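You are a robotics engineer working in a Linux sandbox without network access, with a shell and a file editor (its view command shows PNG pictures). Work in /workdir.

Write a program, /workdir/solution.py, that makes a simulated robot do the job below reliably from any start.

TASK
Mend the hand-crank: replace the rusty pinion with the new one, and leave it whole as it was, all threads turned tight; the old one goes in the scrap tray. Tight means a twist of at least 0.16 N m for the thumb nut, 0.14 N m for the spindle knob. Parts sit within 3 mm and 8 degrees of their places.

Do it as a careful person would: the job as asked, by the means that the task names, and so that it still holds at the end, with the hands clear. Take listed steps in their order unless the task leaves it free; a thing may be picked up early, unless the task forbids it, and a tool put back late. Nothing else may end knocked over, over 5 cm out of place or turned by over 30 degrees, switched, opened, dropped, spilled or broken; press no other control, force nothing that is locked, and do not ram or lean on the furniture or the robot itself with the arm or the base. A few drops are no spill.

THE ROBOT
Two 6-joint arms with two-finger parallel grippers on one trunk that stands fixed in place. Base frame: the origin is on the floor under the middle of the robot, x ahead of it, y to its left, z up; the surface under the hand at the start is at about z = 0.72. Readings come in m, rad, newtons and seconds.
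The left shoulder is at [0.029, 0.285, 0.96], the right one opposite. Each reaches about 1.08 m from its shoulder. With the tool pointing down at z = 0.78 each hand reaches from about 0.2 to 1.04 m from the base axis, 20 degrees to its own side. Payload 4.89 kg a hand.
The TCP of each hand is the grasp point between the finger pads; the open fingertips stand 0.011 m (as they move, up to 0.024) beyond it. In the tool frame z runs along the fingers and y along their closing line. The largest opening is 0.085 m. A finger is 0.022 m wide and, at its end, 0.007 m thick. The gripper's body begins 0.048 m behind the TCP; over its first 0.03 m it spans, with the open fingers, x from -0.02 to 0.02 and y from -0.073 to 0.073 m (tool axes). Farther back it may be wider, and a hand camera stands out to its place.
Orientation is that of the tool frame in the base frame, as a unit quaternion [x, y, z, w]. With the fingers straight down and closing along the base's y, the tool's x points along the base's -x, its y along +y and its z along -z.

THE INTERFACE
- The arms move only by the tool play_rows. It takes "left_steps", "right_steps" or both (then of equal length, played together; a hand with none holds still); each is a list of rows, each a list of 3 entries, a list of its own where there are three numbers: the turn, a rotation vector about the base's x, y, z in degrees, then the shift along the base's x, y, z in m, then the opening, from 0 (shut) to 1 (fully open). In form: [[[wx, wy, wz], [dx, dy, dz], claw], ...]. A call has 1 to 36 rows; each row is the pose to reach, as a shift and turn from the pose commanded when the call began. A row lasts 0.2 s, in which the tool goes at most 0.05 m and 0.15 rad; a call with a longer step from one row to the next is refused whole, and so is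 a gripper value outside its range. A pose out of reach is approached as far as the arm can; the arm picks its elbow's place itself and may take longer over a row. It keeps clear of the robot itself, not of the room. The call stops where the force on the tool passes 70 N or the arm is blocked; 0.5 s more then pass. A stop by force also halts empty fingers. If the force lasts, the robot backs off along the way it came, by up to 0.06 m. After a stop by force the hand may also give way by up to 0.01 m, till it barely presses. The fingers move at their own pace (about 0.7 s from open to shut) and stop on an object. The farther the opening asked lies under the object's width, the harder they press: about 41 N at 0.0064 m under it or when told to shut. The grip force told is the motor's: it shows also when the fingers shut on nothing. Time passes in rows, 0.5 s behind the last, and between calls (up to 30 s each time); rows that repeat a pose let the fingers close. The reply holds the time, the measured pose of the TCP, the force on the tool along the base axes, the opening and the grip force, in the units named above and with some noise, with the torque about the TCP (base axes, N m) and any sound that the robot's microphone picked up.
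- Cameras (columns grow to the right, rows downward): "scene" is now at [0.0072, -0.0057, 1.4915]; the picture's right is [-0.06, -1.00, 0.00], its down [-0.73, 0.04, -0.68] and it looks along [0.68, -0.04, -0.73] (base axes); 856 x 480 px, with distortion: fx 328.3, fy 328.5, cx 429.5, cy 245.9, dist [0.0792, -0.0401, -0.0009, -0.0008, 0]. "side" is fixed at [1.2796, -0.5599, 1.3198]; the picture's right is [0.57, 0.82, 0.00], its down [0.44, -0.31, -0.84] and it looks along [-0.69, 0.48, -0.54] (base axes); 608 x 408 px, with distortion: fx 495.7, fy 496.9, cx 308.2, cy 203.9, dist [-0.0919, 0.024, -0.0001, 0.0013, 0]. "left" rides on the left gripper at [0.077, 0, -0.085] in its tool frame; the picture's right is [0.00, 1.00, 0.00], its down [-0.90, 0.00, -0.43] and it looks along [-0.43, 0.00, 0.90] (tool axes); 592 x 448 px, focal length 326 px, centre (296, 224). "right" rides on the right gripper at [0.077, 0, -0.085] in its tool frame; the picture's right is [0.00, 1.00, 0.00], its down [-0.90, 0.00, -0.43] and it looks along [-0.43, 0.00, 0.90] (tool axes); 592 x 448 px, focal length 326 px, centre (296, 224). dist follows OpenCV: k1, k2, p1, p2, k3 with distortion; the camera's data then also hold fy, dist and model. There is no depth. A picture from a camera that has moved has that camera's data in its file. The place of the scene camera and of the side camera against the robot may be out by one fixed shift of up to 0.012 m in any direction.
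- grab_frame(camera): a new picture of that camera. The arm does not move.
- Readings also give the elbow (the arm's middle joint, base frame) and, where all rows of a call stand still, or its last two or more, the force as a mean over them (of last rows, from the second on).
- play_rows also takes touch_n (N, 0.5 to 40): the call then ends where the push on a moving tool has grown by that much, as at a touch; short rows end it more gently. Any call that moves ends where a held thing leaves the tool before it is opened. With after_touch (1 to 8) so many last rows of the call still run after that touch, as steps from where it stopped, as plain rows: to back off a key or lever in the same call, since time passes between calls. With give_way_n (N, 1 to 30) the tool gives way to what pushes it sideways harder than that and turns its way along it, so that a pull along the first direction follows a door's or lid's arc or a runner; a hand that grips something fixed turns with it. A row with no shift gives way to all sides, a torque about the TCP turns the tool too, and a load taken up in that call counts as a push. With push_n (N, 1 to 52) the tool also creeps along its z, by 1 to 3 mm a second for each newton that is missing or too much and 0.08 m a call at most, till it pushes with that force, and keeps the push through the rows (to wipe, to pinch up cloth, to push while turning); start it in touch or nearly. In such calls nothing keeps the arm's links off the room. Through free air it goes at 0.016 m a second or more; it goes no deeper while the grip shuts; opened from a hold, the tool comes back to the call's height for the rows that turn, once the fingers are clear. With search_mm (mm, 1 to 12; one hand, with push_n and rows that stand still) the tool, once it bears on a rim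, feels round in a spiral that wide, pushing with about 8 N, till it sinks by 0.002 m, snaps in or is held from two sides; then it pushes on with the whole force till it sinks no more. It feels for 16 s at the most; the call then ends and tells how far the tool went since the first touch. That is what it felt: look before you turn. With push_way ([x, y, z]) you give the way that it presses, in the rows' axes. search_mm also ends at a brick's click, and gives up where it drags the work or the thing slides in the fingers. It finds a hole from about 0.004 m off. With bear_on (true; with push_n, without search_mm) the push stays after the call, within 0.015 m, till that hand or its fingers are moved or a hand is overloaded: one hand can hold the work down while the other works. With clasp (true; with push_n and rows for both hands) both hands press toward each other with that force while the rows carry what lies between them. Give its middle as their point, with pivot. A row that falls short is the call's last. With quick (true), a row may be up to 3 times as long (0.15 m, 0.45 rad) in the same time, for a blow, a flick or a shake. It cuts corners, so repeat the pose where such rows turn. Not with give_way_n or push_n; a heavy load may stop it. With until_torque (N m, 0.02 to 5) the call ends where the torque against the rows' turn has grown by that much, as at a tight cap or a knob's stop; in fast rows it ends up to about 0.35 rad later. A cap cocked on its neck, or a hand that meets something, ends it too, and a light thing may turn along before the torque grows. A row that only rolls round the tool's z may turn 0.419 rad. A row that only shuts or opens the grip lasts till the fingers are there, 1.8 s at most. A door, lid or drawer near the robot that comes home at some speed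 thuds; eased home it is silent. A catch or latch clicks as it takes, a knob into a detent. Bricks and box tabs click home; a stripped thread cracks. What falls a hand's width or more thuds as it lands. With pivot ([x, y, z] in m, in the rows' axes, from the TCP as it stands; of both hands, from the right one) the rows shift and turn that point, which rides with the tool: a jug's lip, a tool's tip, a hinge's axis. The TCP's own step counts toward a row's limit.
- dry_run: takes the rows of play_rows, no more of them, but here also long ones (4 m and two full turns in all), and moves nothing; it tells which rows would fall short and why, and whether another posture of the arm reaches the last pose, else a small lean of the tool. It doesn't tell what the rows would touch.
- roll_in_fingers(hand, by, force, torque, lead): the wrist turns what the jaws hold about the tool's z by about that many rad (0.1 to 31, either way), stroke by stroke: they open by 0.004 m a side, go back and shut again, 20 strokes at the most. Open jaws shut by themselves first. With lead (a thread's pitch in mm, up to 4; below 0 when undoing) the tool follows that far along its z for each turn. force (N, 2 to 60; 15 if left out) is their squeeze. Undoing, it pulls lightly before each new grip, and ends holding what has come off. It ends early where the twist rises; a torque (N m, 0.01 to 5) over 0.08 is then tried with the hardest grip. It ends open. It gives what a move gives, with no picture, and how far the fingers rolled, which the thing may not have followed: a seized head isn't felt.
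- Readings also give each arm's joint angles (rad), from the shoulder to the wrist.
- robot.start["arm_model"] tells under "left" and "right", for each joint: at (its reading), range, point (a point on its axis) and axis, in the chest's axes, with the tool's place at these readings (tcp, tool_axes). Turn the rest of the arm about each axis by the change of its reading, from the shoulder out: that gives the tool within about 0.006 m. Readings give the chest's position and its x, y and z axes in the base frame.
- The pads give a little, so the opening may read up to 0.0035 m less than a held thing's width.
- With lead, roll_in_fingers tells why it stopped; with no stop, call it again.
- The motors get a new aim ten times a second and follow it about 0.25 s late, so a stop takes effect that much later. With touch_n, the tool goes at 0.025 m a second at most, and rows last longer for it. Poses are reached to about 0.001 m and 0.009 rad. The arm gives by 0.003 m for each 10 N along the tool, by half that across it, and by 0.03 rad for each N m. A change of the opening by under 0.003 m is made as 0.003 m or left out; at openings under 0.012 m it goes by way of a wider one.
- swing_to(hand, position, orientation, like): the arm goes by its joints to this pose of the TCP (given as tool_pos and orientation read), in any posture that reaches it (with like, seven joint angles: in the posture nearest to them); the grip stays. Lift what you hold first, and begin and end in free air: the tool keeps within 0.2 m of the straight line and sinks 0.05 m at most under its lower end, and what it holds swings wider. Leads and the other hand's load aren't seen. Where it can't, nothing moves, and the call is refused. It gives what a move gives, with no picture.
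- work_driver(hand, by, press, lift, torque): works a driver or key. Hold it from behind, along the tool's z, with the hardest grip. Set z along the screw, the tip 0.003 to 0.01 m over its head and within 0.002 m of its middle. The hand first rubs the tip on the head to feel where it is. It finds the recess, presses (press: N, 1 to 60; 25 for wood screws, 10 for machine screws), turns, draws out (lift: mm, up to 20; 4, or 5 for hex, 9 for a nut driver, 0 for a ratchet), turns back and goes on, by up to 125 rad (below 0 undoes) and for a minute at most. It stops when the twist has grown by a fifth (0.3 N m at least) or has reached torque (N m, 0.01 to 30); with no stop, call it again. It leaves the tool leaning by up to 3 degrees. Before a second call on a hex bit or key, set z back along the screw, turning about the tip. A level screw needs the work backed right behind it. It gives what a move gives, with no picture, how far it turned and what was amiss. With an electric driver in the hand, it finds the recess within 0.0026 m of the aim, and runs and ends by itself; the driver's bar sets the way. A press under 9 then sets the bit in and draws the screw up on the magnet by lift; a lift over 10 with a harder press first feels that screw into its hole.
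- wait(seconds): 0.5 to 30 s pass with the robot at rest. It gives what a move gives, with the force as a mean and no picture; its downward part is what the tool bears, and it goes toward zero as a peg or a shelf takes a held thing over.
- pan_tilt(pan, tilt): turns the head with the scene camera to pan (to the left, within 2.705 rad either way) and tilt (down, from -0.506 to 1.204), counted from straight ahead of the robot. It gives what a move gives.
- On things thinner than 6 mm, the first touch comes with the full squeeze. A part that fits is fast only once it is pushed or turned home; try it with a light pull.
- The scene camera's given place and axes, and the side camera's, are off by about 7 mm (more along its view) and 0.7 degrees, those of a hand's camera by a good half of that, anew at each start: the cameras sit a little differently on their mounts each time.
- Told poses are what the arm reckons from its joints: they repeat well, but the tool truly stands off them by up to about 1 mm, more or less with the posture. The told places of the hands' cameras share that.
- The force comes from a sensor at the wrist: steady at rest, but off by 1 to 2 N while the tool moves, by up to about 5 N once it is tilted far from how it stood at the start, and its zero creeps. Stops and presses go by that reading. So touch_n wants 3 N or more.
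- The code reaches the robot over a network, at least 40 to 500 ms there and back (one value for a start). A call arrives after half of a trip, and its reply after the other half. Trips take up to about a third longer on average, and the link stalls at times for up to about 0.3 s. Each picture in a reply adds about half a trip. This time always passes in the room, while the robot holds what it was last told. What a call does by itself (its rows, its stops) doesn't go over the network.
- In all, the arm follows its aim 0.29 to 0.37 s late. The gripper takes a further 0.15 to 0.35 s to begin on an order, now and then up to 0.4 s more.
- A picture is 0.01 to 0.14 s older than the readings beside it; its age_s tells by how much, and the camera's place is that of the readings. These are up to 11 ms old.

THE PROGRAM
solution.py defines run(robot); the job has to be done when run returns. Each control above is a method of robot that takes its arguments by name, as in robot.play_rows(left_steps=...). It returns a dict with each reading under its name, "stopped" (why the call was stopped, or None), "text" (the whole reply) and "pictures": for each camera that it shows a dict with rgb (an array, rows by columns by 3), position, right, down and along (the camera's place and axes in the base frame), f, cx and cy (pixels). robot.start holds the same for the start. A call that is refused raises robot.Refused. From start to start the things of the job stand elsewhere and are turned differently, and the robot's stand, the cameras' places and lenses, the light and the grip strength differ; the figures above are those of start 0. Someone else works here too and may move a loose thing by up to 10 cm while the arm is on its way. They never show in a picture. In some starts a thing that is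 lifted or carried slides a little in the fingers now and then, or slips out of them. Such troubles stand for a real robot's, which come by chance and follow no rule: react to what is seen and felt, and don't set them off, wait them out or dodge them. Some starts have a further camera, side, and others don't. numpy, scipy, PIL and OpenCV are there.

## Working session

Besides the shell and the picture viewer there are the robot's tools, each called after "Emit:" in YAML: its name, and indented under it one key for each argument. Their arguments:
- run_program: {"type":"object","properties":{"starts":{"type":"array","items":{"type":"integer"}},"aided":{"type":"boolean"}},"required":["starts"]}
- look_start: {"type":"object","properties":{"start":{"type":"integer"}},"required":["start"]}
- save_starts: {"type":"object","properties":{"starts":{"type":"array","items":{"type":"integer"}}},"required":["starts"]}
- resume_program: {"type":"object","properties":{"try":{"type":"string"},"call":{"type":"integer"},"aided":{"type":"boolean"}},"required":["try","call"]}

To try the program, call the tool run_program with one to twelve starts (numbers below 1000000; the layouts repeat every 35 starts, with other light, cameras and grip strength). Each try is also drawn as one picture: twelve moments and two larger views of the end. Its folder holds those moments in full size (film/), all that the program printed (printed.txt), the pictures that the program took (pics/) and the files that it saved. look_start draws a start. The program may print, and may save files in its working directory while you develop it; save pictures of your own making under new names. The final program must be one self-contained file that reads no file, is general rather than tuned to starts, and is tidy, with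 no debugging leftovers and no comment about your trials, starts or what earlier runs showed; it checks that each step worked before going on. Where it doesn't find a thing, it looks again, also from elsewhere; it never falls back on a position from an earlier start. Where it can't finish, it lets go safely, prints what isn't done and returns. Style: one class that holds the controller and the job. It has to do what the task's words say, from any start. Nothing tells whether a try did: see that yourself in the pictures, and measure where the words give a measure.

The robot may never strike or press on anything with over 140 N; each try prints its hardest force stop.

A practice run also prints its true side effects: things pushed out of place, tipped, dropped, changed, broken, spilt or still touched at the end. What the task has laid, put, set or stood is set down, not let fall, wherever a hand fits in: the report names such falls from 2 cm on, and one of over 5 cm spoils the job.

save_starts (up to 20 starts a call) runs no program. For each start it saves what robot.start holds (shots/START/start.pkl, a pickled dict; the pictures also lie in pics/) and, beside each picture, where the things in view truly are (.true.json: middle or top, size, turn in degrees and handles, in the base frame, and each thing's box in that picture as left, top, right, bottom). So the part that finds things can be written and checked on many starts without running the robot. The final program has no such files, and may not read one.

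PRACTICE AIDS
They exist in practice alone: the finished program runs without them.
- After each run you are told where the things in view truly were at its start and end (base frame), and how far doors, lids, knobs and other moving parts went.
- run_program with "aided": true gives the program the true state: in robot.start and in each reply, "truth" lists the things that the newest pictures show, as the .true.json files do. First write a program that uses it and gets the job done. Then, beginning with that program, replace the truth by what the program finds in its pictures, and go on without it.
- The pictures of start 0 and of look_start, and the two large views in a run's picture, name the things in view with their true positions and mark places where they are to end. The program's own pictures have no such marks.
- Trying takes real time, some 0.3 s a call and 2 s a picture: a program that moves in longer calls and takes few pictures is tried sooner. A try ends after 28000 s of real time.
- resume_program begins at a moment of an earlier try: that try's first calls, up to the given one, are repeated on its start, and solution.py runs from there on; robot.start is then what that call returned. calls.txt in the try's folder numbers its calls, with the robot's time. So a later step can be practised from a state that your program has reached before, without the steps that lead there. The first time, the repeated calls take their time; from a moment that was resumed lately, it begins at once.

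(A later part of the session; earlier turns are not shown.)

```bash
cd /workdir && cat src/e_job.py
```

```text
    # ---- Handling parts ----

    def grip_on(self, name):
        """The best of the proper ways to hold a part as it now lies, in the part's frame."""
        piece, pose = PARTS[name], self.pose_of(name)
        options = [(0, pose @ turn(z=360 * i / piece.sides) @ piece.grip) for i in range(piece.sides)]
        options.append((1, pose @ piece.grip @ turn(z=180)))
        return inv(pose) @ self.choose(options, open_round(piece.width), name)

    def reach_for(self, grasp, width):
        """Bring the open fingers down round a part."""
        self.set_gap(open_round(width))
        self.glide(grasp @ shift(z=0.03), 0.01)
        if self.feel(grasp, 0.003) > 0.003:
            self.failed.append(grasp)
            raise RuntimeError('something is in the way of the fingers')
        self.settle(grasp)

    def hold(self, name, pose, width):
        """Shut the fingers on a part that is at a pose."""
        self.set_gap(0)
        if abs(self.reading('finger_gap') - width) > 0.0045:
            self.failed.append(self.hand)
            self.lose(name, 'is not between the fingers')
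        self.forget(name)
        self.held, self.in_hand = name, inv(self.hand) @ pose

    def release(self):
        """Open the fingers and draw them back along the tool."""
        if self.held:
            self.note(self.held, self.pose_of(self.held))
        self.set_gap(min(self.reading('finger_gap') + 0.012, WIDE_OPEN))
        self.glide(self.hand @ shift(z=HOVER), 0.008)
        self.set_gap(WIDE_OPEN)

    def roll(self, name, way, torque):
        """Turn a threaded part by some strokes, on (way 1) or off (way -1); tell why that stopped."""
        stopped = self.call('roll_in_fingers', hand=self.side, by=25 * way, lead=PARTS[name].pitch * way, force=22,
                            torque=torque)
        self.opening[self.side] = self.reading('finger_gap')
        if 'nothing' in stopped or 'left the tool' in stopped:
            self.lose(name, 'is no longer between the fingers')
        return stopped

    def unscrew(self, name):
        """Undo a threaded part and keep hold of it."""
        piece = PARTS[name]
        home = self.at['plate'] @ piece.seat @ piece.grip
        for _ in range(6):
            if 'come off' in self.roll(name, -1, BREAK_LOOSE):
                return self.hold(name, self.hand @ inv(piece.grip) @ shift(z=-0.0015), piece.width)
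            height = min(self.hand[2, 3], home[2, 3] + piece.entry)
            self.glide(shift(*home[:2, 3], height) @ turn(z=yaw_of(self.hand)))
        self.lose(name, 'has not come off its thread')

    def tighten(self, name):
        """Run a threaded part down until the twist has risen to what is tight."""
        piece = PARTS[name]
        home = self.at['plate'] @ piece.seat @ piece.grip
        for _ in range(6):
            before = self.hand[2, 3]
            if 'torque' in self.roll(name, 1, TIGHT):
                return
            height = max(before - 2.6 * piece.pitch * MM, home[2, 3])
            self.glide(shift(*home[:2, 3], height) @ turn(z=yaw_of(self.hand)))
        self.lose(name, 'has not come tight')

    def reach_on_crank(self, name):
        """Look once more from close by and bring the fingers round a part on its pin."""
        piece, grip = PARTS[name], self.grip_on(name)
        self.travel(shift(z=HOVER + piece.entry) @ self.pose_of(name) @ grip)
        view = self.picture()
        self.follow_crank(view)
        if name == 'crank arm':
            self.follow_mounted([view], name, (0.5, 0.5, 1, 6, 2, 5), range(-30, 31, 5))
        self.reach_for(self.pose_of(name) @ grip, piece.width)

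    def take_from_crank(self, name):
        """Undo a part if it is threaded, and lift it off its pin."""
        piece = PARTS[name]
        self.reach_on_crank(name)
        if piece.pitch:
            self.unscrew(name)
            return self.rise(0.012)
        pose, seat = self.pose_of(name), self.at['plate'] @ piece.seat
        self.hold(name, pose, piece.width)
        level = shift(*seat[:2, 3], pose[2, 3] + 0.002) @ turn(z=yaw_of(pose)) @ inv(self.in_hand)
        self.glide(level, 0.002)
        clear = shift(z=max(seat[2, 3] + piece.entry - pose[2, 3], 0) + 0.005) @ level
        if self.glide(clear, 0.004, touch_n=10) and self.glide(clear, 0.002, touch_n=10):
            self.glide(level, 0.004, touch_n=10)
            self.lose(name, 'sticks on its pin')

    def pick_up(self, name):
        """Take a loose part by its proper grip and lift it; stand it up first if that can't be had."""
        piece = PARTS[name]
        try:
            grip = self.grip_on(name) if tilt_of(self.at[name]) < 50 else None
        except RuntimeError:
            grip = None
        if grip is None:
            self.stand_up(name)
            grip = self.grip_on(name)
        self.travel(self.at[name] @ grip @ shift(z=HOVER))
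        self.follow_loose(name)
        self.reach_for(self.at[name] @ grip, piece.width)
        self.hold(name, self.at[name], piece.width)
        self.measure_hold(self.picture(), (2, 2, 0, 0, 0, 8 * piece.keyed))
        self.rise(0.02)

    def stand_up(self, name):
        """With a leaning hand, bring a part that lies fallen over or far off to the free spot, upright."""
        piece, pose = PARTS[name], self.at[name]
        if not piece.waist:
            raise RuntimeError(f'the {name} cannot be taken as it lies')
        middle, width, tilt = apply(pose, np.array(piece.waist[:3]) * MM), piece.waist[3] * MM, tilt_of(pose)
        ground = apply(pose, piece.points)[:, 2].min()
        headings = [np.degrees(np.arctan2(pose[1, 2], pose[0, 2]))] if 12 < tilt < 168 else range(0, 360, 15)
        options = []
        for towards, tip, way_round in product(headings, range(-45, 51, 5), (0, 180)):
            hand = (shift(*middle) @ turn(z=towards) @ turn(y=tip) @ shift(-0.006 * np.sin(np.radians(tip)), 0, 0.016)
                    @ turn(z=way_round))
            lift = max(ground + 0.0015 - apply(hand, fingertips(width))[:, 2].min(), 0)
            options.append((abs(tilt - tip) / 30, shift(z=lift) @ hand))
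        grasp = self.choose(options, open_round(width), name)
        self.travel(grasp @ shift(z=HOVER))
        self.reach_for(grasp, width)
        self.hold(name, pose, width)
        self.rise(0.03)
        spot, options = self.refuge, []
        for yaw, tip in product(range(0, 360, 15), range(-50, 51, 5)):
            pose = turn(z=yaw) @ turn(y=tip) @ self.in_hand
            hand = shift(*(apply(spot, piece.middle) - apply(pose, piece.middle))) @ pose @ inv(self.in_hand)
            askew = abs(wrap(yaw_of(pose) - yaw_of(spot), 180)) * (piece.sides == 1)
            options.append((tilt_of(pose) / 20 + askew / 20, self.resting(hand, self.felt)))
        self.set_down(self.choose(options, open_round(width)))
        self.lose(name, 'has been stood up')

    def measure_hold(self, view, play):
        """See how the part sits between the fingers."""
        piece, frame = PARTS[self.held], self.hand @ shift(*self.in_hand[:3, 3])
        in_frame = inv(frame) @ self.pose_of(self.held)
        turns = (-10, 0, 10) if piece.shape is PINION else (0,)
        pose, quality = locate([view], moved(in_frame, piece.shape), [frame @ turn(z=yaw) for yaw in turns],
                               lattice(0.004, 0.001) @ frame[:3, :3].T, 0.001, play)
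        if quality > SURE:
            self.in_hand = inv(self.hand) @ pose @ in_frame

    def resting(self, hand, height):
        """A hand pose raised or lowered until the load, or a fingertip, is at a height."""
        return shift(z=height - apply(hand, self.load())[:, 2].min()) @ hand

    def set_down(self, hand):
        """Carry the held part to a hand pose, lower it until it stands and let go."""
        self.travel(shift(z=0.018) @ hand)
        if self.feel(hand, beyond=0.008) > 0.014:
            self.failed.append(hand)
        self.release()

    def lay_aside(self):
        piece = PARTS[self.held]
        spin = yaw_of(piece.grip @ self.in_hand) * (piece.sides == 8)
        self.set_down(self.refuge @ turn(z=spin) @ inv(self.in_hand))

    def insert(self, name):
        """Put the held part over its pin and lower it home, or onto the start of its thread."""
        piece, gear = PARTS[name], yaw_of(self.mounted['gear'])
        seat = piece.seat @ turn(z={'new pinion': -3 * gear, 'crank arm': gear}.get(name, 0))
        turns = range(0, 360, 30) if piece.sides == 8 else (0,)
        options = [(0, self.at['plate'] @ seat @ turn(z=yaw) @ inv(self.in_hand)) for yaw in turns]
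        hand = self.choose(options, min(piece.width + 0.012, WIDE_OPEN))
        seat = inv(self.at['plate']) @ hand @ self.in_hand
        self.travel(shift(z=piece.entry + 0.03) @ hand)
        view = self.picture()
        self.measure_hold(view, (2, 2, 0, 0, 0, 8 * piece.keyed))
        self.follow_crank(view)
        home = self.at['plate'] @ seat @ inv(self.in_hand)
        over = shift(z=piece.entry + 0.004) @ home
        self.feel(over, 0.003)
        self.settle(over)
        if piece.pitch:
            self.feel(shift(z=piece.entry) @ home, 0.0006, 0.003)
            return self.note(name, self.pose_of(name))
        short = self.feel(home, beyond=0.002)
        for yaw in (5, -5, 10, -10, 15):
            if short > 0.003:
                goal = self.at['plate'] @ seat @ turn(z=yaw) @ inv(self.in_hand)
                self.glide(shift(z=0.003) @ self.hand, 0.002)
                self.glide(shift(z=short + 0.003) @ goal, 0.002, rest=2)
                short = self.feel(goal, beyond=0.002)
        if short > 0.003:
            raise RuntimeError(f'the {name} does not go home')

    def check_seat(self, name):
        """See that a part is down on its seat."""
        piece, view = PARTS[name], self.picture()
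        self.mounted[name] = shift(*piece.seat[:3, 3]) @ turn(z=yaw_of(self.mounted[name]))
        self.follow_crank(view)
        quality = self.follow_mounted([view], name, (0.3, 0.3, 3, 3, 3, 3 * piece.keyed),
                                      heights=np.arange(0, 0.012, 0.001))
        return quality > SURE and self.mounted[name][2, 3] < piece.seat[2, 3] + 0.003

    # ---- The job ----

    def prepare(self):
        """Find the crank, the tray and the new pinion."""
        for self.side in OUTWARD:
            self.park()
        self.find_board()
        self.at = {'plate': self.board.copy()}
        self.mounted = {name: PARTS[name].seat for name in (*OVER_THE_PINION, 'rusty pinion')}
        self.mounted['gear'] = shift(SPINDLE * MM, 0, 0.016)
        self.map_surroundings(self.find_large('plate', self.crank()))
        self.lookout['plate'] = self.at['plate'][:3, 3]
        self.choose_arm()
        view = self.find_large('plate', self.crank())
        self.board = fit([view], BOARD, self.board, (15, 15, 0, 0, 0, 3), (12, 8, 5, 3, 2))
        self.map_surroundings(view)
        self.find_large('tray', TRAY)
        self.lookout['tray'] = self.at['tray'][:3, 3]
        self.lost['new pinion'] = self.at['plate'][:3, 3]
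        self.find('new pinion', view)

    def spare_reach(self, plate, side=None):
        return min(self.posture(plate @ piece.seat @ piece.grip, side).spare for piece in PARTS.values())

    def choose_arm(self):
        """Change to the other arm if that reaches the crank better, and true up the working arm's camera."""
        spare = {side: self.spare_reach(self.at['plate'], side) for side in OUTWARD}
        if spare[self.side] < min(max(spare.values()), 0.025):
            self.park()
            self.side = max(spare, key=spare.get)
            self.find_large('plate', self.crank())
        if self.side not in self.mount:
            self.calibrate()

    def draw_near(self):
        """Slide the crank by its knob or spindle until the arm reaches all of its parts with ease."""
        plate = self.at['plate']
        outline = apply(plate, PLATE[0][::4, 0])
        others = KDTree(self.things('plate', *self.mounted)[0][len(BOARD[0]):, 0, :2])
        overhang = max(self.off_board(outline).max(), 0)
        ways = (way for way in sorted(lattice(0.14, 0.004), key=norm)
                if self.off_board(outline + way).max() <= overhang
                and others.query((outline + way)[:, :2])[0].min() > 0.008
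                and self.spare_reach(shift(*way) @ plate) > 0.022)
        way = next(ways, None)
        if way is None:
            raise RuntimeError('there is no room to bring the crank within reach')
        knob = PARTS['knob']
        grip = inv(plate) @ self.choose([(0, plate @ knob.seat @ turn(z=yaw) @ knob.grip) for yaw in range(0, 360, 45)],
                                        open_round(knob.width), 'knob')
        self.travel(shift(z=HOVER) @ plate @ grip)
        self.follow_crank(self.picture())
        self.reach_for(self.at['plate'] @ grip, knob.width)
        self.set_gap(0)
        for move in (0.002 * UP, way, -0.002 * UP):
            self.glide(shift(*move) @ self.hand, 0.002, rest=1)
        self.release()

    def survey(self, name):
        """Look the board over before a step: have the crank in reach, the part found and a free spot for it."""
        view = self.find_large('plate', self.crank())
        if self.spare_reach(self.at['plate']) < 0.015:
            self.choose_arm()
            if self.spare_reach(self.at['plate']) < 0.015:
                self.draw_near()
            view = self.find_large('plate', self.crank())
        if name in self.lost:
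            self.find(name, view)
        self.before = view
        self.refuge = self.free_spot(name, view)

    def take(self, name):
        if name in self.mounted:
            self.take_from_crank(name)
        else:
            self.pick_up(name)

    def take_off(self, name):
        """Take a part off the crank and lay it on the felt."""
        self.survey(name)
        if tilt_of(self.pose_of(name)) > 5 or self.pose_of(name)[2, 3] > self.felt + 0.003:
            self.take(name)
            self.lay_aside()
            self.at[name] = shift(*self.at[name][:2, 3], self.felt) @ turn(z=yaw_of(self.at[name]))
            self.follow_loose(name)

    def over_tray(self):
        """The hand pose that stands the held part in the tray, leaning as little as the reach allows."""
        tray, middle = self.at['tray'], apply(self.in_hand, PARTS[self.held].middle)
        heading, options = self.posture(tray).heading, []
        for tip in range(0, 56, 5):
            for aside, roll in product(range(-60, 61, 15) if tip else (0,), (0, 90, -90)):
                hand = turn(z=heading + aside) @ turn(y=-tip) @ turn(z=roll)
                hand = self.resting(shift(*-apply(hand, middle)) @ hand, 0)
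                cost = tip / 25 + abs(aside) / 200 + (tip > 20 and not roll)
                options += [(cost + np.hypot(x, y) * 20, shift(*apply(tray, (x, y, 0.004))) @ hand)
                            for x in (-0.024, -0.012, 0, 0.012, 0.024) for y in (-0.012, 0, 0.012)]
        return self.choose(options, PARTS[self.held].width + 0.012)

    def scrap(self, name):
        """Stand a part in the scrap tray, unless it is seen to be there."""
        if self.in_tray(self.find_large('tray', TRAY)) and name not in self.mounted:
            return self.forget(name)
        self.survey(name)
        self.take(name)
        for _ in range(3):
            self.travel(shift(z=HOVER) @ self.over_tray())
            tray = self.at['tray']
            poses = [tray @ turn(z=yaw) for yaw in range(-90, 90, 6)]
            pose, quality = locate([self.past_load(self.picture())], TRAY, poses, lattice(0.11, 0.004), 0.004, FLAT)
            if quality < SURE:
                raise RuntimeError('the tray is not where it was')
            self.at['tray'] = pose
            if norm((pose - tray)[:3, 3]) < 0.01:
                break
        self.set_down(self.over_tray())
        if not self.in_tray(self.find_large('tray', TRAY)):
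            self.lose(name, 'is not in the tray')
        self.forget(name)

    def put_on(self, name):
        """Put a part on its seat, tighten it if it is threaded, and see that it is home."""
        piece = PARTS[name]
        self.survey(name)
        if name not in self.mounted:
            if 'cover' not in self.mounted:
                view, = self.look_round(self.pose_of('gear')[:3, 3], [(0, 0, 0.2)], 15)
                self.follow_crank(view)
                self.follow_mounted([view], 'gear', (0.3, 0.3, 0, 0, 0, 3), (-3, 0, 3))
            self.pick_up(name)
            self.insert(name)
        elif piece.pitch:
            self.reach_on_crank(name)
        else:
            self.travel(self.pose_of(name) @ self.grip_on(name) @ shift(z=HOVER))
        if piece.pitch:
            self.tighten(name)
        self.release()
        if not self.check_seat(name):
            self.take_off(name)
            raise RuntimeError(f'the {name} was not down on its seat')

    def let_go(self):
        """Lay down what is held, and get the hand clear."""
        for _ in range(3):
            try:
                self.rise(0.01)
                return self.lay_aside() if self.held else self.release()
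            except (RuntimeError, self.robot.Refused):
                continue

    def attempt(self, step, *arguments):
        """Do a step, beginning it again after a mishap; tell what is wrong if it can't be done."""
        for _ in range(TRIES):
            try:
                step(*arguments)
                return None
            except (RuntimeError, self.robot.Refused) as mishap:
                trouble = str(mishap)
                self.let_go()
        return trouble

    def mend(self):
        steps = {'find the crank, the tray and the new pinion': (self.prepare,),
                 **{f'take off the {name}': (self.take_off, name) for name in OVER_THE_PINION},
                 'scrap the rusty pinion': (self.scrap, 'rusty pinion'),
                 **{f'put on the {name}': (self.put_on, name) for name in ('new pinion', *OVER_THE_PINION[::-1])}}
        for number, step in enumerate(steps.values()):
            trouble = self.attempt(*step)
            if trouble:
                print(f'Stopped because {trouble}. Not done: {", ".join(list(steps)[number:])}.')
                break
        self.attempt(self.park)


def run(robot):
    CrankMender(robot).mend()
```

```bash
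cd /workdir && cat dev/spy.py dev/lib.py dev/off.py dev/ed.py build.sh sl.sh keep.sh; ls dev data data/r20 data/r20/1 runs
```

```text
# ======== development logging ========
import json, pickle, sys, time, traceback
_w0 = time.time()
_log = open('log.txt', 'w')
def log(*a): _log.write(' '.join(str(x) for x in a) + '\n'); _log.flush()
def ps(p): return '(%.1f %.1f %.1f y%.1f t%.1f)' % (*(p[:3, 3] * 1000), yaw_of(p), tilt_of(p))
_NAMES = {id(v): k for k, v in dict(BOARD=BOARD, LEAFLET=LEAFLET, TRAY=TRAY, PINION=PINION, COVER=COVER, ARM=ARM, KNOB=KNOB, NUT=NUT).items()}
_locate = locate
def locate(views, shape, poses, offsets, step, play, *a):
    t = time.process_time(); r = _locate(views, shape, poses, offsets, step, play, *a); f = sys._getframe(1)
    log('    locate', f.f_code.co_name, _NAMES.get(id(shape), f.f_locals.get('name', '')), ps(r[0]), 'q=%.2f' % r[1], 'd', ps(inv(poses[len(poses) // 2]) @ r[0]) if len(offsets) < 200 else '', '%.1fs' % (time.process_time() - t))
    return r
TRUE = {'knob': ('spindle knob', (0, 0, .0075)), 'crank arm': ('crank arm', (0, .0295, .022)), 'rear nut': ('thumb nut', (0, 0, .006)), 'front nut': ('thumb nut', (0, 0, .006)), 'cover': ('gear cover', (.013, 0, .0145)),
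        'rusty pinion': ('rusty pinion', (0, 0, .0115)), 'new pinion': ('new pinion', (0, 0, .0115)), 'plate': ('crank back plate', (0, 0, .042)), 'gear': ('large gear', (0, 0, .029)), 'tray': ('scrap tray', (0, 0, .011))}
class Spy(CrankMender):
    shots = []; notes = []
    def call(s, control, **k):
        try:
            return super().call(control, **k)
        finally:
            r = s.state
            if control != 'wait' or r['stopped'] or 'heard' in r['text']:
                f = sys._getframe(1); names = []
                while f and f.f_code.co_name not in ('attempt', 'mend', 'run'):
                    if f.f_code.co_name not in ('play', 'glide', 'call'): names.append(f.f_code.co_name)
                    f = f.f_back
                extra = [l[:150] for l in r['text'].split('\n') if not l.startswith(('left', 'right', 'clock', 'chest', 'head'))]
                log('  t%.0f w%.0f %s %s F%s g%.1f/%.0f' % (r['clock'], time.time() - _w0, '<'.join(names[:2]), ps(s.hand), s.reading('contact_force'), s.reading('finger_gap') * 1000, s.reading('grasp_force')), ' / '.join(e for e in extra if 'played' not in e or r['stopped']))
    def picture(s, camera=None):
        grab = s.robot.grab_frame; got = {}
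        class R:
            def __getattr__(_, n): return getattr(robot0, n)
            def grab_frame(_, **k): got.update(grab(**k)); return got
        robot0, s.robot = s.robot, R()
        try: v = super().picture(camera)
        finally: s.robot = robot0
        tr = got.get('truth') or []; out = []
        for n in [*s.at, *s.mounted] + ([s.held] if s.held else []):
            c = [t for t in tr if t['name'] == TRUE[n][0] and 'centre' in t]
            if not c: continue
            p = s.pose_of(n); m = apply(p, TRUE[n][1]); t = min(c, key=lambda t: norm(np.array(t['centre']) - m)); d = (np.array(t['centre']) - m) * 1000
            dy = wrap(t['yaw'] - yaw_of(p), 30 if 'pinion' in n else 180 if n == 'tray' else 360) * (n not in PARTS or PARTS[n].keyed)
            if np.abs(d).max() > (4 if n == 'tray' else 1.6) or abs(dy) > 2 or abs(t['tilt'] - tilt_of(p)) > 2 or n == s.held: out.append('%s%s dy%.0f tilt%d' % (n, np.round(d, 1), dy, t['tilt']))
        for n in s.lost:
            out += ['LOST %s %s tilt%d' % (n, t['centre'], t['tilt']) for t in tr if t['name'] == TRUE[n][0] and 'centre' in t]
        log('   PIC', len(s.shots), sys._getframe(1).f_code.co_name, '; '.join(out) if s.side in s.mount else '')
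        s.shots.append(dict(by=sys._getframe(1).f_code.co_name, cam=v.camera.copy(), truth=tr, hand=s.hand, gap=s.reading('finger_gap'), vars=pickle.dumps({k: x for k, x in vars(s).items() if k not in ('robot', 'state', 'before')})))
        return v
    def attempt(s, step, *a):
        log('STEP', step.__name__, *a)
        def wrapped(*a):
            try: return step(*a)
            except Exception as e:
                log('TROUBLE', e); s.notes.append('t%.0f %s: %s' % (s.state['clock'], step.__name__, e)); raise
        return super().attempt(wrapped, *a)
def run(robot):
    m = Spy(robot); t = time.process_time(); w = time.time()
    try: m.mend()
    except Exception: log(traceback.format_exc()); print('CRASH', traceback.format_exc()[-200:])
    finally:
        pickle.dump(m.shots, open('shots.pkl', 'wb')); print('cpu %.0f wall %s+%.0f' % (time.process_time() - t, time.strftime('%H:%M:%S', time.gmtime(_w0)), time.time() - _w0), m.notes)
import sys; sys.path.insert(0,'/workdir')
from types import SimpleNamespace
for f in('a_geom','a_see','b_shapes','b_parts'): exec(open(f'/workdir/src/{f}.py').read())
import json,glob,pickle,time,truth
def handof(st,side):
    p=shift(*st[side+'_tool_pos']); p[:3,:3]=Rotation.from_quat(st[side+'_orientation']).as_matrix(); return p@turn(y=180)
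def readshot(f):
    c=json.load(open(f[:-4]+'.json')); c['rgb']=cv2.imread(f)[:,:,::-1].copy(); return c
def draw(v,items,scale=1,crop=None,text=None):
    im=cv2.resize(v.rgb[:,:,::-1],None,fx=scale,fy=scale,interpolation=cv2.INTER_CUBIC); al=[]
    for sh,p in items:
        P,D,w=facing_edges(v,sh,p); uv,ok=project(v,P); al.append(uv[ok])
        for q,ww in zip(uv[ok],w[ok]): cv2.circle(im,tuple(np.round(((q+0.5)*scale-0.5)*8).astype(int)),5 if scale<2 else 8,(255,255,0) if ww>0.35 else (255,0,255),-1,cv2.LINE_AA,3)
    if crop and sum(map(len,al)):
        al=np.vstack(al); c=(al.min(0)+al.max(0))/2*scale; r=int(((al.max(0)-al.min(0)).max()/2+10)*scale)
        im=cv2.resize(cv2.getRectSubPix(im,(2*r,2*r),tuple(c)),(crop,crop),interpolation=cv2.INTER_AREA)
    elif crop: im=cv2.resize(im,(crop,crop))
    if text: cv2.putText(im,text,(4,16),0,0.5,(0,255,255),1,cv2.LINE_AA)
    return im
def sheet(ims,cols,out='/workdir/m0.png'):
    ims=list(ims)+[ims[0]*0]*(-len(ims)%cols); cv2.imwrite(out,np.vstack([np.hstack(ims[i:i+cols]) for i in range(0,len(ims),cols)]))
def loadrun(d):
    """views (with the mount the program used) + spy records of a run folder"""
    recs=pickle.load(open(d+'/shots.pkl','rb')); files=[f for f in sorted(glob.glob(d+'/pics/*.png'),key=lambda f:int(f.split('/')[-1].split('_')[0])) if '/000_' not in f][-len(recs):]
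    for r,f in zip(recs,files): r['file']=f; r['vars']=pickle.loads(r['vars'])
    return recs
def viewof(r):
    v=make_view(readshot(r['file']),np.eye(4),moved(r['hand'],fingers(r['gap']))[1]); v.told=v.camera.copy(); v.camera=r['cam'].copy(); return v
def ps(p): return '(%.1f %.1f %.1f y%.1f t%.1f)' % (*(p[:3, 3] * 1000), yaw_of(p), tilt_of(p))
# offline harness: the real class on recorded pictures
exec(open('/workdir/dev/lib.py').read())
exec(''.join(open(f'/workdir/src/{f}.py').read() for f in ('c_move','d_look','e_job')))
def mender(r):
    m=object.__new__(CrankMender); m.lost={}; m.before=None; m.lookout={}; m.surroundings=-UP[None]; vars(m).update(pickle.loads(pickle.dumps(r['vars']))); return m
def true(r,n): return [t for t in r['truth'] if t['name']==n and 'centre' in t]
def sub(p, a, b):
    p='/workdir/src/'+p+'.py' if '.' not in p else p
    s=open(p).read(); assert s.count(a)==1, (p, a, s.count(a)); open(p,'w').write(s.replace(a,b))
def between(p, a, b, new):
    p='/workdir/src/'+p+'.py' if '.' not in p else p
    s=open(p).read(); i=s.index(a); j=s.index(b,i) if b else len(s); open(p,'w').write(s[:i]+new+s[j:])
#!/bin/bash
cd /workdir; cat src/a_geom.py src/a_see.py src/b_shapes.py src/b_parts.py src/c_move.py src/d_look.py src/e_job.py > solution.py
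[ "$1" = dev ] && cat dev/spy.py >> solution.py
[ -n "$2" ] && cat $2 >> solution.py
python3 -m py_compile solution.py && wc -l solution.py
#!/bin/bash
# sl.sh dir from to : part of a log, shortened
sed -n "/$2/,/$3/p" data/$1/log.txt | sed -E 's/ w[0-9]+ / /; s/stopped in row ([0-9]+) \((left|right) hand\): the force on the tool changed.*/TOUCH \1/; s/; the commanded.*//; s/ [0-9.]+s$//; s/^ +//; s/  +/ /g' | cut -c1-${4:-170}
#!/bin/bash
# keep.sh NNN : copy a batch's logs and pictures to data/rNNN
for r in runs/$1_start*; do s=${r##*start}; d=data/r$((10#$1))/$s; mkdir -p $d; cp -r $r/pics $r/shots.pkl $r/log.txt $r/calls.txt $d/ 2>/dev/null; done; du -sh data | cut -f1; date
data:
cal
model
r17
r18
r20

data/r20:
0
1
11
12
15
17
2
29
3
4
5
6

data/r20/1:
calls.txt
log.txt
pics
shots.pkl

dev:
base.py
collect.py
dimdefs.py
dims.py
e1.py
e10.py
e11.py
e2.py
e3.py
e4.py
e5.py
e6.py
e7.py
e8.py
e9.py
ed.py
eng.py
lib.py
off.py
spy.py
t_board.py
t_cal.py
t_clue.py
vis.py
x_prep.py
x_small.py

runs:
003_start0
004_start0
005_start0
006_start0
007_start0
008_start0
009_start0
010_start0
011_start0
012_start0
013_start0
014_start0
015_start15
015_start23
015_start32
016_start0
017_start0
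018_start1
018_start12
018_start15
018_start17
018_start2
018_start23
018_start4
018_start5
019_start2
020_start0
020_start1
020_start11
020_start12
020_start15
020_start17
020_start2
020_start29
020_start3
020_start4
020_start5
020_start6
```

```bash
cd /workdir && for s in 0 1 3 5 6 11 17 29; do echo "== $s"; grep -n "put_on\|put on" data/r20/$s/log.txt | head -5; done; head -30 data/r20/1/log.txt | cut -c1-200
```

```text
== 0
217:STEP put_on new pinion
249:  t983 w1907 release<put_on (738.2 -84.0 823.2 y25.7 t0.2) F[0.2, 0.6, -1.0] g28.5/0 
254:STEP put_on cover
286:  t1042 w1992 release<put_on (722.3 -93.5 807.9 y33.7 t0.2) F[0.1, -0.1, -1.4] g85.0/0 
291:STEP put_on front nut
== 1
217:STEP put_on new pinion
247:  t982 w1890 release<put_on (710.6 -134.9 822.5 y7.5 t0.4) F[-0.7, -0.7, 0.4] g28.3/0 
252:STEP put_on cover
284:  t1041 w1970 insert<put_on (691.5 -136.3 781.0 y-0.5 t0.5) F[-0.7, -0.8, -0.8] g77.5/35 
285:  t1042 w1972 insert<put_on (691.7 -133.3 782.1 y4.8 t0.6) F[-1.1, -0.7, -1.0] g77.5/35 
== 3
224:STEP put_on new pinion
254:  t991 w1942 release<put_on (721.6 0.6 826.4 y23.8 t0.2) F[-0.9, 0.2, -0.3] g29.2/0 
259:STEP put_on cover
291:  t1048 w2040 insert<put_on (703.9 -6.0 775.6 y18.3 t0.3) F[0.7, 2.8, -2.1] g78.0/39 
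292:  t1050 w2048 insert<put_on (704.5 -2.9 776.8 y21.9 t0.4) F[4.3, 2.5, -1.2] g77.3/36 
== 5
220:STEP put_on new pinion
250:  t1000 w1958 release<put_on (864.7 115.0 825.9 y-12.3 t0.3) F[1.0, -0.3, -0.4] g28.3/0 
255:STEP put_on cover
287:  t1056 w2048 insert<put_on (847.9 116.2 783.4 y-3.8 t0.3) F[1.2, -0.5, -1.8] g76.3/33 
288:  t1057 w2054 insert<put_on (848.3 119.6 784.8 y1.3 t0.2) F[1.9, -2.0, -1.4] g76.3/34 
== 6
219:STEP put_on new pinion
249:  t935 w1814 release<put_on (854.5 -67.5 826.3 y-26.8 t0.2) F[0.9, 0.4, -1.1] g28.4/0 
254:STEP put_on cover
286:  t991 w1888 release<put_on (836.3 -61.9 808.6 y-20.0 t0.2) F[1.0, -0.5, -1.0] g85.3/0 
291:STEP put_on front nut
== 11
221:STEP put_on new pinion
251:  t964 w1764 release<put_on (788.8 26.0 824.6 y-35.7 t0.2) F[-0.1, -0.1, -0.8] g29.6/0 
256:STEP put_on cover
288:  t1024 w1843 insert<put_on (772.7 38.9 780.9 y-41.6 t0.5) F[0.2, -0.4, -2.0] g78.0/30 
289:  t1025 w1846 insert<put_on (774.8 40.8 779.5 y-36.6 t0.3) F[-0.2, -0.1, -1.7] g78.0/29 
== 17
225:STEP put_on new pinion
256:  t1004 w1881 release<put_on (778.5 -32.8 826.5 y30.7 t0.2) F[1.7, 0.3, -0.7] g28.5/0 
261:STEP put_on cover
294:  t1064 w1972 release<put_on (766.2 -44.3 806.7 y39.7 t0.6) F[1.6, 0.0, -0.7] g85.3/0 
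299:STEP put_on front nut
== 29
215:STEP put_on new pinion
245:  t1025 w1936 release<put_on (624.8 -86.8 826.9 y-12.5 t0.1) F[0.4, 0.2, 0.1] g29.3/0 
250:STEP put_on cover
282:  t1096 w2032 release<put_on (607.0 -84.7 808.4 y-3.7 t0.2) F[0.6, 0.1, 0.1] g85.1/0 
287:STEP put_on front nut
STEP prepare
  t1 w1 park<prepare (552.1 96.4 1120.4 y0.0 t0.2) F[-0.1, -0.2, -1.6] g85.1/0 
  t4 w3 park<prepare (449.8 480.7 1120.6 y0.0 t0.3) F[-0.8, -0.3, -1.2] g85.1/0 
  t5 w4 park<prepare (629.0 -382.1 1120.3 y0.0 t0.1) F[-0.3, -0.1, -0.3] g85.1/0 
  t7 w6 park<prepare (449.9 -479.5 1119.5 y-0.0 t0.4) F[-0.3, -0.1, 0.1] g85.1/0 
  t8 w7 find_board<prepare (450.3 -479.4 1119.7 y0.0 t0.0) F[-0.4, 0.0, -0.1] g85.1/0 
   PIC 0 find_board 
    locate find_board BOARD (743.4 -126.9 730.2 y-2.3 t1.1) q=0.91 d  1.2s
  t15 w15 travel<overview (740.8 -181.2 1056.7 y87.5 t0.2) F[-0.2, -0.1, 0.1] g85.1/0 
   PIC 1 overview 
    locate find_large plate (674.2 -137.6 727.0 y-0.3 t0.0) q=0.74 d  1.4s
    locate map_surroundings LEAFLET (710.7 73.8 727.0 y3.2 t0.0) q=0.50 d  0.1s
  t21 w24 travel<look_round (657.4 -132.7 887.3 y163.7 t0.3) F[0.4, -0.5, -0.2] g85.1/0 
   PIC 2 look_round 
  t26 w29 travel<look_round (674.6 -119.6 887.0 y88.1 t0.3) F[-0.8, 0.5, -0.1] g85.1/0 
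   PIC 3 look_round 
  t30 w33 travel<look_round (653.3 -166.0 884.1 y53.0 t21.9) F[0.2, 0.6, 0.1] g85.1/0 
   PIC 4 look_round 
  t34 w37 travel<look_round (673.6 -137.7 955.3 y13.0 t0.2) F[0.0, 0.1, -0.5] g85.1/0 
   PIC 5 look_round 
  t39 w41 travel<look_round (643.5 -121.7 883.4 y-27.0 t21.8) F[-0.8, -0.3, 0.6] g85.1/0 
   PIC 6 look_round 
  t45 w46 travel<look_round (660.9 -149.6 887.0 y-136.9 t0.2) F[-0.1, 0.1, 0.0] g85.1/0 
   PIC 7 look_round 
  t49 w51 travel<look_round (683.3 -154.1 887.4 y-61.8 t0.1) F[-0.6, -0.4, 0.6] g85.1/0 
   PIC 8 look_round 
    locate calibrate  (676.0 -137.4 723.6 y-0.4 t0.2) q=0.78 d  0.2s
    locate calibrate  (673.4 -136.5 723.8 y-0.4 t0.4) q=0.77 d  0.2s
    locate calibrate  (673.8 -134.4 723.5 y-0.4 t0.3) q=0.76 d  0.2s
    locate calibrate  (674.0 -134.0 723.1 y-0.4 t0.3) q=0.80 d  0.2s
```

```bash
cd /workdir && echo ==1; ./sl.sh r20/1 "STEP take_off cover" "STEP scrap" 150; ./sl.sh r20/1 "STEP put_on cover" "TROUBLE" 150 | head -45
```

```text
==1
STEP take_off cover
t831 travel<overview (440.0 -184.6 834.1 y147.4 t0.2) F[-0.9, -0.9, -0.2] g85.1/0 
t834 travel<overview (681.9 -174.5 1056.5 y87.1 t0.1) F[-1.1, -0.2, 0.1] g85.1/0 
PIC 26 overview 
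locate find_large plate (675.1 -135.6 726.8 y-0.3 t0.0) q=0.78 d 
t840 travel<reach_on_crank (690.3 -135.5 849.2 y-0.3 t0.4) F[-0.8, -0.2, 0.6] g85.1/0 
PIC 27 reach_on_crank 
locate follow_crank (675.1 -135.1 726.8 y-0.3 t0.0) q=0.87 d (-0.0 0.5 0.0 y0.0 t0.0)
t842 set_gap<reach_for (690.2 -135.5 849.2 y-0.2 t0.4) F[-0.3, -0.4, 0.5] g85.1/0 
t844 reach_for<reach_on_crank (691.4 -135.6 791.8 y-0.2 t0.3) F[-0.1, -0.3, 1.3] g85.1/0 
t848 feel<reach_for (691.4 -135.5 762.3 y-0.2 t0.3) F[-0.3, -0.1, 1.0] g85.1/0 
t850 settle<reach_for (691.2 -135.6 761.4 y-0.2 t0.3) F[-0.2, 0.2, 1.3] g85.1/0 
t852 set_gap<hold (691.3 -135.1 761.6 y-0.2 t0.5) F[-0.7, 0.1, 2.6] g78.4/36 
t854 take_from_crank<take (691.3 -135.2 761.9 y-0.2 t0.6) F[-0.5, -0.1, -1.1] g78.0/36 
t857 take_from_crank<take (691.7 -135.1 812.2 y-0.2 t0.5) F[-1.1, 0.2, -0.9] g78.0/35 
t858 travel<set_down (691.6 -135.2 842.2 y-0.2 t0.5) F[-1.4, 0.2, -1.5] g78.0/35 
t862 travel<set_down (510.6 -62.5 841.8 y27.2 t0.4) F[-0.9, -0.4, -1.1] g78.0/35 
t864 travel<set_down (510.9 -62.2 764.2 y27.7 t0.4) F[-0.6, -0.1, -0.1] g78.0/36 
t869 feel<set_down (510.7 -62.1 745.4 y27.7 t0.2) F[-0.2, 0.1, -0.1] g78.0/35 TOUCH 20
t870 set_gap<release (510.6 -62.0 745.4 y27.7 t0.2) F[-0.9, -0.2, 0.3] g85.1/0 
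t873 release<set_down (510.5 -62.2 790.1 y27.7 t0.2) F[-0.7, -0.8, 0.4] g85.1/0 
t874 set_gap<release (510.4 -62.2 790.0 y27.7 t0.2) F[-0.7, -0.9, -0.3] g85.1/0 
PIC 28 follow_loose 
locate follow_loose COVER (484.9 -75.7 726.8 y27.6 t0.0) q=0.89 d (0.1 0.1 0.0 y-0.0 t0.0)
STEP scrap rusty pinion
STEP put_on cover
t987 travel<overview (710.4 -134.9 833.3 y7.5 t0.4) F[-1.0, -0.6, 0.4] g84.9/0 
t990 travel<overview (680.8 -175.0 1056.5 y87.2 t0.2) F[-0.6, -0.7, 1.0] g84.9/0 
PIC 40 overview new pinion[ 0.7 0.2 -2.2] dy0 tilt0
locate find_large plate (675.5 -135.9 726.8 y-0.3 t0.0) q=0.58 d 
t996 travel<look_round (686.6 -130.7 850.2 y13.7 t0.3) F[-0.9, -0.7, 1.1] g84.9/0 
PIC 41 look_round new pinion[ 0.7 0.9 -2.2] dy0 tilt0
locate follow_crank (675.6 -135.4 726.8 y-0.3 t0.0) q=0.72 d (0.1 0.5 0.0 y-0.0 t0.0)
locate follow_mounted gear (662.3 -135.4 742.8 y-0.1 t0.0) q=0.62 d (0.1 0.0 0.0 y-0.0 t0.0)
t1000 travel<pick_up (510.1 -62.4 833.1 y27.8 t0.4) F[-1.3, -0.3, 0.6] g84.9/0 
t1001 travel<pick_up (510.6 -62.1 791.0 y27.7 t0.2) F[-1.2, -0.1, 1.3] g84.9/0 
PIC 42 follow_loose new pinion[ 0.6 0.4 -2.2] dy0 tilt0
locate follow_loose COVER (484.9 -75.7 726.8 y27.6 t0.0) q=0.90 d (0.0 -0.0 0.0 y0.0 t0.0)
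t1004 set_gap<reach_for (510.6 -62.1 791.3 y27.7 t0.3) F[-1.2, -0.4, 1.2] g84.9/0 
t1005 reach_for<pick_up (510.6 -62.0 775.1 y27.8 t0.3) F[-0.9, -0.8, 0.9] g84.9/0 
t1008 feel<reach_for (511.0 -61.8 746.3 y27.8 t0.3) F[-0.9, -0.5, 0.3] g84.9/0 
t1010 settle<reach_for (510.9 -61.9 745.4 y27.8 t0.3) F[-1.3, -0.5, 1.0] g84.9/0 
t1012 set_gap<hold (510.8 -62.0 745.6 y27.7 t0.3) F[-1.7, -1.5, 1.7] g78.0/35 
PIC 43 pick_up new pinion[ 0.6 0.4 -2.2] dy0 tilt0; cover[-0.4 -0.3 -0.3] dy0 tilt0
locate measure_hold (484.9 -75.7 726.8 y27.7 t0.3) q=0.84 d (0.0 -0.0 0.0 y0.0 t0.0)
t1016 rise<pick_up (511.2 -61.9 765.6 y27.7 t0.3) F[-1.3, -1.2, -1.4] g78.0/36 
t1018 travel<insert (510.5 -62.1 841.4 y27.7 t0.3) F[-1.2, -0.7, -0.9] g78.0/36 
t1021 travel<insert (691.8 -135.2 840.9 y-0.5 t0.4) F[-1.4, -1.0, -1.0] g78.0/35 
t1022 travel<insert (691.7 -135.0 834.5 y-0.5 t0.5) F[-1.0, -0.7, -0.1] g78.0/35 
PIC 44 insert new pinion[ 0.6 0.4 -2.2] dy0 tilt0; cover[-0.3 0. -0. ] dy0 tilt0
locate measure_hold (662.3 -134.9 815.5 y-0.5 t0.5) q=0.83 d (-0.1 -0.0 0.0 y-0.0 t0.0)
locate follow_crank (675.5 -135.5 726.8 y-0.3 t0.0) q=0.60 d (-0.1 -0.1 0.0 y-0.1 t0.0)
t1027 feel<insert (692.0 -134.8 806.9 y-0.5 t0.5) F[-1.5, -0.7, 0.4] g78.0/35 
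t1030 settle<insert (692.3 -135.9 807.6 y-0.5 t0.5) F[-1.1, -0.7, 0.0] g78.0/35 
t1036 feel<insert (691.4 -136.5 778.4 y-0.5 t0.5) F[-0.5, -1.3, 1.6] g77.5/36 TOUCH 28
t1037 feel<insert (691.4 -136.7 780.9 y-0.5 t0.5) F[-1.2, -1.1, -0.3] g77.5/35 
t1039 feel<insert (691.7 -136.6 778.6 y-0.5 t0.5) F[-0.5, -1.5, 0.3] g77.5/35 TOUCH 7
t1041 insert<put_on (691.5 -136.3 781.0 y-0.5 t0.5) F[-0.7, -0.8, -0.8] g77.5/35 
t1042 insert<put_on (691.7 -133.3 782.1 y4.8 t0.6) F[-1.1, -0.7, -1.0] g77.5/35 
t1045 feel<insert (691.9 -133.2 774.9 y4.8 t0.4) F[-0.7, -0.7, 1.4] g77.5/36 TOUCH 9
t1046 feel<insert (692.0 -133.3 777.6 y4.8 t0.4) F[-1.1, -0.9, -0.9] g77.5/36 
t1048 feel<insert (692.2 -133.2 774.9 y4.8 t0.4) F[-1.4, -1.5, 1.9] g77.5/35 TOUCH 7
t1049 insert<put_on (691.9 -133.2 777.5 y4.8 t0.5) F[-1.1, -1.2, -1.4] g77.5/36 
t1051 insert<put_on (691.8 -138.4 777.7 y-5.2 t0.9) F[-1.0, -1.0, -0.3] g77.5/35 
t1053 feel<insert (692.4 -138.1 774.9 y-5.2 t0.7) F[-1.4, -1.0, 1.2] g77.5/35 TOUCH 6
t1054 feel<insert (692.1 -138.2 777.3 y-5.2 t0.7) F[-1.4, -1.6, -1.4] g77.5/35 
t1056 feel<insert (692.1 -138.1 775.0 y-5.2 t0.7) F[-1.0, -0.6, 0.9] g77.5/35 TOUCH 7
t1057 insert<put_on (691.9 -138.1 777.3 y-5.2 t0.7) F[-1.1, -1.2, -1.2] g77.5/34 
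t1059 insert<put_on (692.3 -130.4 778.4 y9.5 t0.6) F[-1.0, -1.0, -0.5] g77.5/35 
t1062 feel<insert (691.5 -130.3 772.7 y9.5 t0.2) F[-0.3, -1.2, 1.4] g77.3/34 TOUCH 8
```

```bash
cd /workdir && echo ==2; ./sl.sh r20/2 "STEP take_off cover" "TROUBLE" 170; echo ==3;  ./sl.sh r20/3 "STEP put_on cover" "TROUBLE" 150 | sed -n '8,70p'
```

```text
==2
STEP take_off cover
t940 travel<overview (722.0 -63.3 1023.5 y62.0 t0.3) F[0.3, 0.5, -0.1] g85.0/0 
t942 travel<overview (705.2 -63.9 1058.1 y85.5 t0.5) F[0.6, -0.1, 0.2] g85.0/0 
PIC 29 overview 
locate find_large plate (807.7 39.2 727.1 y-1.0 t0.0) q=0.79 d 
t948 travel<reach_on_crank (823.2 39.0 848.7 y-1.1 t0.3) F[0.3, -0.6, 0.7] g85.0/0 
PIC 30 reach_on_crank 
locate follow_crank (806.9 39.5 727.1 y-1.0 t0.0) q=0.84 d (-0.8 0.3 0.0 y0.0 t0.0)
t952 set_gap<reach_for (823.2 38.9 848.4 y-1.1 t0.3) F[0.3, -0.4, 0.2] g85.0/0 
t955 reach_for<reach_on_crank (823.2 38.6 792.3 y-1.1 t0.1) F[0.2, -0.3, 0.3] g85.0/0 
t958 feel<reach_for (823.5 39.8 762.8 y-1.1 t0.2) F[0.0, -0.1, 0.8] g85.0/0 
t961 settle<reach_for (822.3 38.9 761.9 y-1.1 t0.2) F[0.1, 0.1, 0.7] g85.0/0 
t964 set_gap<hold (822.3 39.0 762.1 y-1.1 t0.3) F[0.8, 0.0, 0.8] g78.4/32 
t965 take_from_crank<take (822.3 38.9 762.4 y-1.1 t0.3) F[-0.1, -0.1, -0.5] g78.4/31 
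t970 take_from_crank<take (826.1 38.2 817.7 y-0.9 t0.9) F[7.2, -0.9, 0.5] g60.1/25 TOUCH 13
t972 take_from_crank<take (827.8 39.0 821.2 y-0.8 t1.0) F[7.9, -0.9, 0.8] g57.3/22 TOUCH 4
t974 take_from_crank<take (830.8 38.6 819.7 y-0.6 t1.2) F[5.6, -0.7, 0.5] g53.8/22 TOUCH 4
TROUBLE the cover sticks on its pin
==3
locate follow_crank (688.2 -10.6 726.9 y18.4 t0.0) q=0.71 d (-0.0 0.5 0.0 y0.0 t0.0)
locate follow_mounted gear (675.7 -14.6 742.9 y18.8 t0.0) q=0.61 d (0.0 -0.0 0.0 y0.0 t0.0)
t1007 travel<pick_up (491.1 0.6 833.2 y63.7 t0.6) F[-0.5, -0.2, 0.1] g85.1/0 
t1008 travel<pick_up (491.4 -0.3 791.2 y64.2 t0.2) F[-0.6, 0.3, 0.6] g85.1/0 
PIC 42 follow_loose 
locate follow_loose COVER (478.9 -25.8 726.9 y64.0 t0.0) q=0.89 d (0.2 -0.0 0.0 y0.0 t0.0)
t1011 set_gap<reach_for (491.4 -0.4 791.3 y64.1 t0.1) F[-0.7, 0.1, 0.8] g85.1/0 
t1012 reach_for<pick_up (491.6 0.8 776.6 y64.1 t0.1) F[-0.9, 0.6, 0.5] g85.1/0 
t1015 feel<reach_for (491.6 -0.7 745.4 y64.1 t0.1) F[-0.9, 0.3, 0.3] g85.1/0 
t1018 settle<reach_for (491.6 0.6 746.6 y64.1 t0.1) F[-1.0, 0.5, 0.2] g85.1/0 
t1020 set_gap<hold (491.5 0.5 746.8 y64.1 t0.2) F[-0.8, 0.9, 0.0] g78.0/39 
PIC 43 pick_up cover[-0.6 0.2 -0.4] dy0 tilt0
locate measure_hold (478.5 -25.9 726.9 y64.1 t0.2) q=0.82 d (-0.2 0.4 -0.0 y-0.0 t0.0)
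t1023 rise<pick_up (491.3 0.4 766.4 y64.1 t0.1) F[-0.7, 0.1, -1.6] g78.0/40 
t1025 travel<insert (491.7 0.2 842.5 y64.1 t0.3) F[-0.8, 0.5, -1.9] g78.0/39 
t1029 travel<insert (703.3 -5.9 842.5 y18.8 t0.3) F[-1.3, 0.4, -1.2] g78.0/39 
t1030 travel<insert (703.2 -5.1 834.5 y18.9 t0.3) F[-0.8, 0.5, -1.2] g78.0/40 
PIC 44 insert cover[ 0.4 -0.7 -0.1] dy0 tilt0
locate measure_hold (675.8 -14.7 814.6 y18.9 t0.3) q=0.79 d (0.3 -0.4 0.0 y0.0 t0.0)
locate follow_crank (688.3 -11.1 726.9 y18.2 t0.0) q=0.45 d (0.0 -0.5 0.0 y-0.2 t0.0)
t1034 feel<insert (703.6 -6.0 808.4 y18.4 t0.3) F[-0.8, 0.1, -1.2] g78.0/39 
t1037 settle<insert (703.7 -6.0 808.4 y18.4 t0.3) F[-0.7, 0.0, -1.3] g78.0/39 
t1044 feel<insert (703.9 -5.7 773.5 y18.4 t0.2) F[-0.6, 0.8, -1.1] g78.0/39 TOUCH 32
t1045 feel<insert (704.2 -6.0 776.0 y18.3 t0.3) F[0.5, 2.2, -1.9] g78.0/40 
t1047 feel<insert (703.7 -5.5 772.9 y18.4 t0.2) F[-0.3, 0.8, -1.8] g78.0/39 TOUCH 8
t1048 insert<put_on (703.9 -6.0 775.6 y18.3 t0.3) F[0.7, 2.8, -2.1] g78.0/39 
t1050 insert<put_on (704.5 -2.9 776.8 y21.9 t0.4) F[4.3, 2.5, -1.2] g77.3/36 
t1051 feel<insert (704.7 -2.8 776.0 y22.3 t0.4) F[2.6, 1.1, -2.0] g77.3/36 TOUCH 4
t1052 feel<insert (702.6 -3.4 780.1 y23.7 t0.2) F[-0.2, 1.3, -0.6] g77.3/36 
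t1054 feel<insert (703.5 -3.0 776.7 y23.7 t0.2) F[-0.6, 0.4, 1.6] g77.3/36 TOUCH 7
t1056 insert<put_on (703.6 -3.1 778.4 y23.2 t0.3) F[3.1, 1.4, -3.0] g77.3/36 
t1057 insert<put_on (703.8 -8.2 780.5 y13.2 t0.4) F[-0.7, 0.5, -1.8] g77.3/36 
t1059 feel<insert (703.8 -8.2 780.1 y13.2 t0.4) F[-0.9, 0.5, 0.0] g77.3/36 TOUCH 4
t1060 feel<insert (703.6 -8.3 782.7 y13.2 t0.4) F[-1.2, 0.3, -1.7] g77.3/36 
t1062 feel<insert (704.0 -8.2 780.0 y13.2 t0.4) F[-1.1, 0.1, 0.9] g77.3/36 TOUCH 7
t1063 insert<put_on (703.8 -8.1 782.7 y13.2 t0.4) F[-0.8, 0.4, -1.6] g77.3/36 
t1065 insert<put_on (701.6 -1.5 782.7 y28.4 t0.5) F[-1.2, 0.2, -1.4] g77.3/36 
t1067 feel<insert (701.9 -1.4 779.9 y28.4 t0.5) F[-1.0, 0.2, 0.7] g77.3/36 TOUCH 6
t1068 feel<insert (701.7 -1.4 782.7 y28.4 t0.5) F[-0.9, 0.3, -1.4] g77.3/36 
t1070 feel<insert (702.7 -0.9 780.5 y28.4 t0.5) F[0.0, 0.2, 0.8] g73.1/38 TOUCH 6
t1071 insert<put_on (702.6 -0.7 782.0 y28.4 t0.6) F[3.7, 2.2, -3.4] g73.1/38 
t1074 insert<put_on (706.1 -10.7 784.0 y9.9 t0.5) F[7.6, 1.6, -3.5] g72.5/34 
t1075 feel<insert (708.0 -11.1 785.1 y9.9 t0.6) F[4.6, -0.6, -0.9] g68.1/18 TOUCH 4
t1076 feel<insert (709.3 -11.0 786.1 y9.9 t0.7) F[10.6, 2.0, -4.7] g66.0/32 
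t1078 feel<insert (710.8 -10.9 786.4 y9.8 t0.9) F[6.3, 0.9, -1.0] g64.4/26 TOUCH 5
t1079 insert<put_on (711.7 -10.8 787.7 y9.6 t0.9) F[9.9, 1.6, -6.2] g63.3/34 
t1082 insert<put_on (699.5 2.5 791.7 y33.4 t0.3) F[8.1, 4.8, -0.9] g50.4/37 
t1083 feel<insert (700.2 2.6 792.2 y33.2 t0.7) F[6.7, 4.1, -0.8] g49.2/33 TOUCH 4
t1085 feel<insert (698.7 2.6 793.8 y33.2 t0.3) F[7.0, 3.9, -3.0] g47.1/32 
t1087 feel<insert (700.2 3.2 793.0 y33.1 t0.6) F[10.0, 6.5, -1.4] g44.9/39 TOUCH 6
TROUBLE the cover does not go home
```

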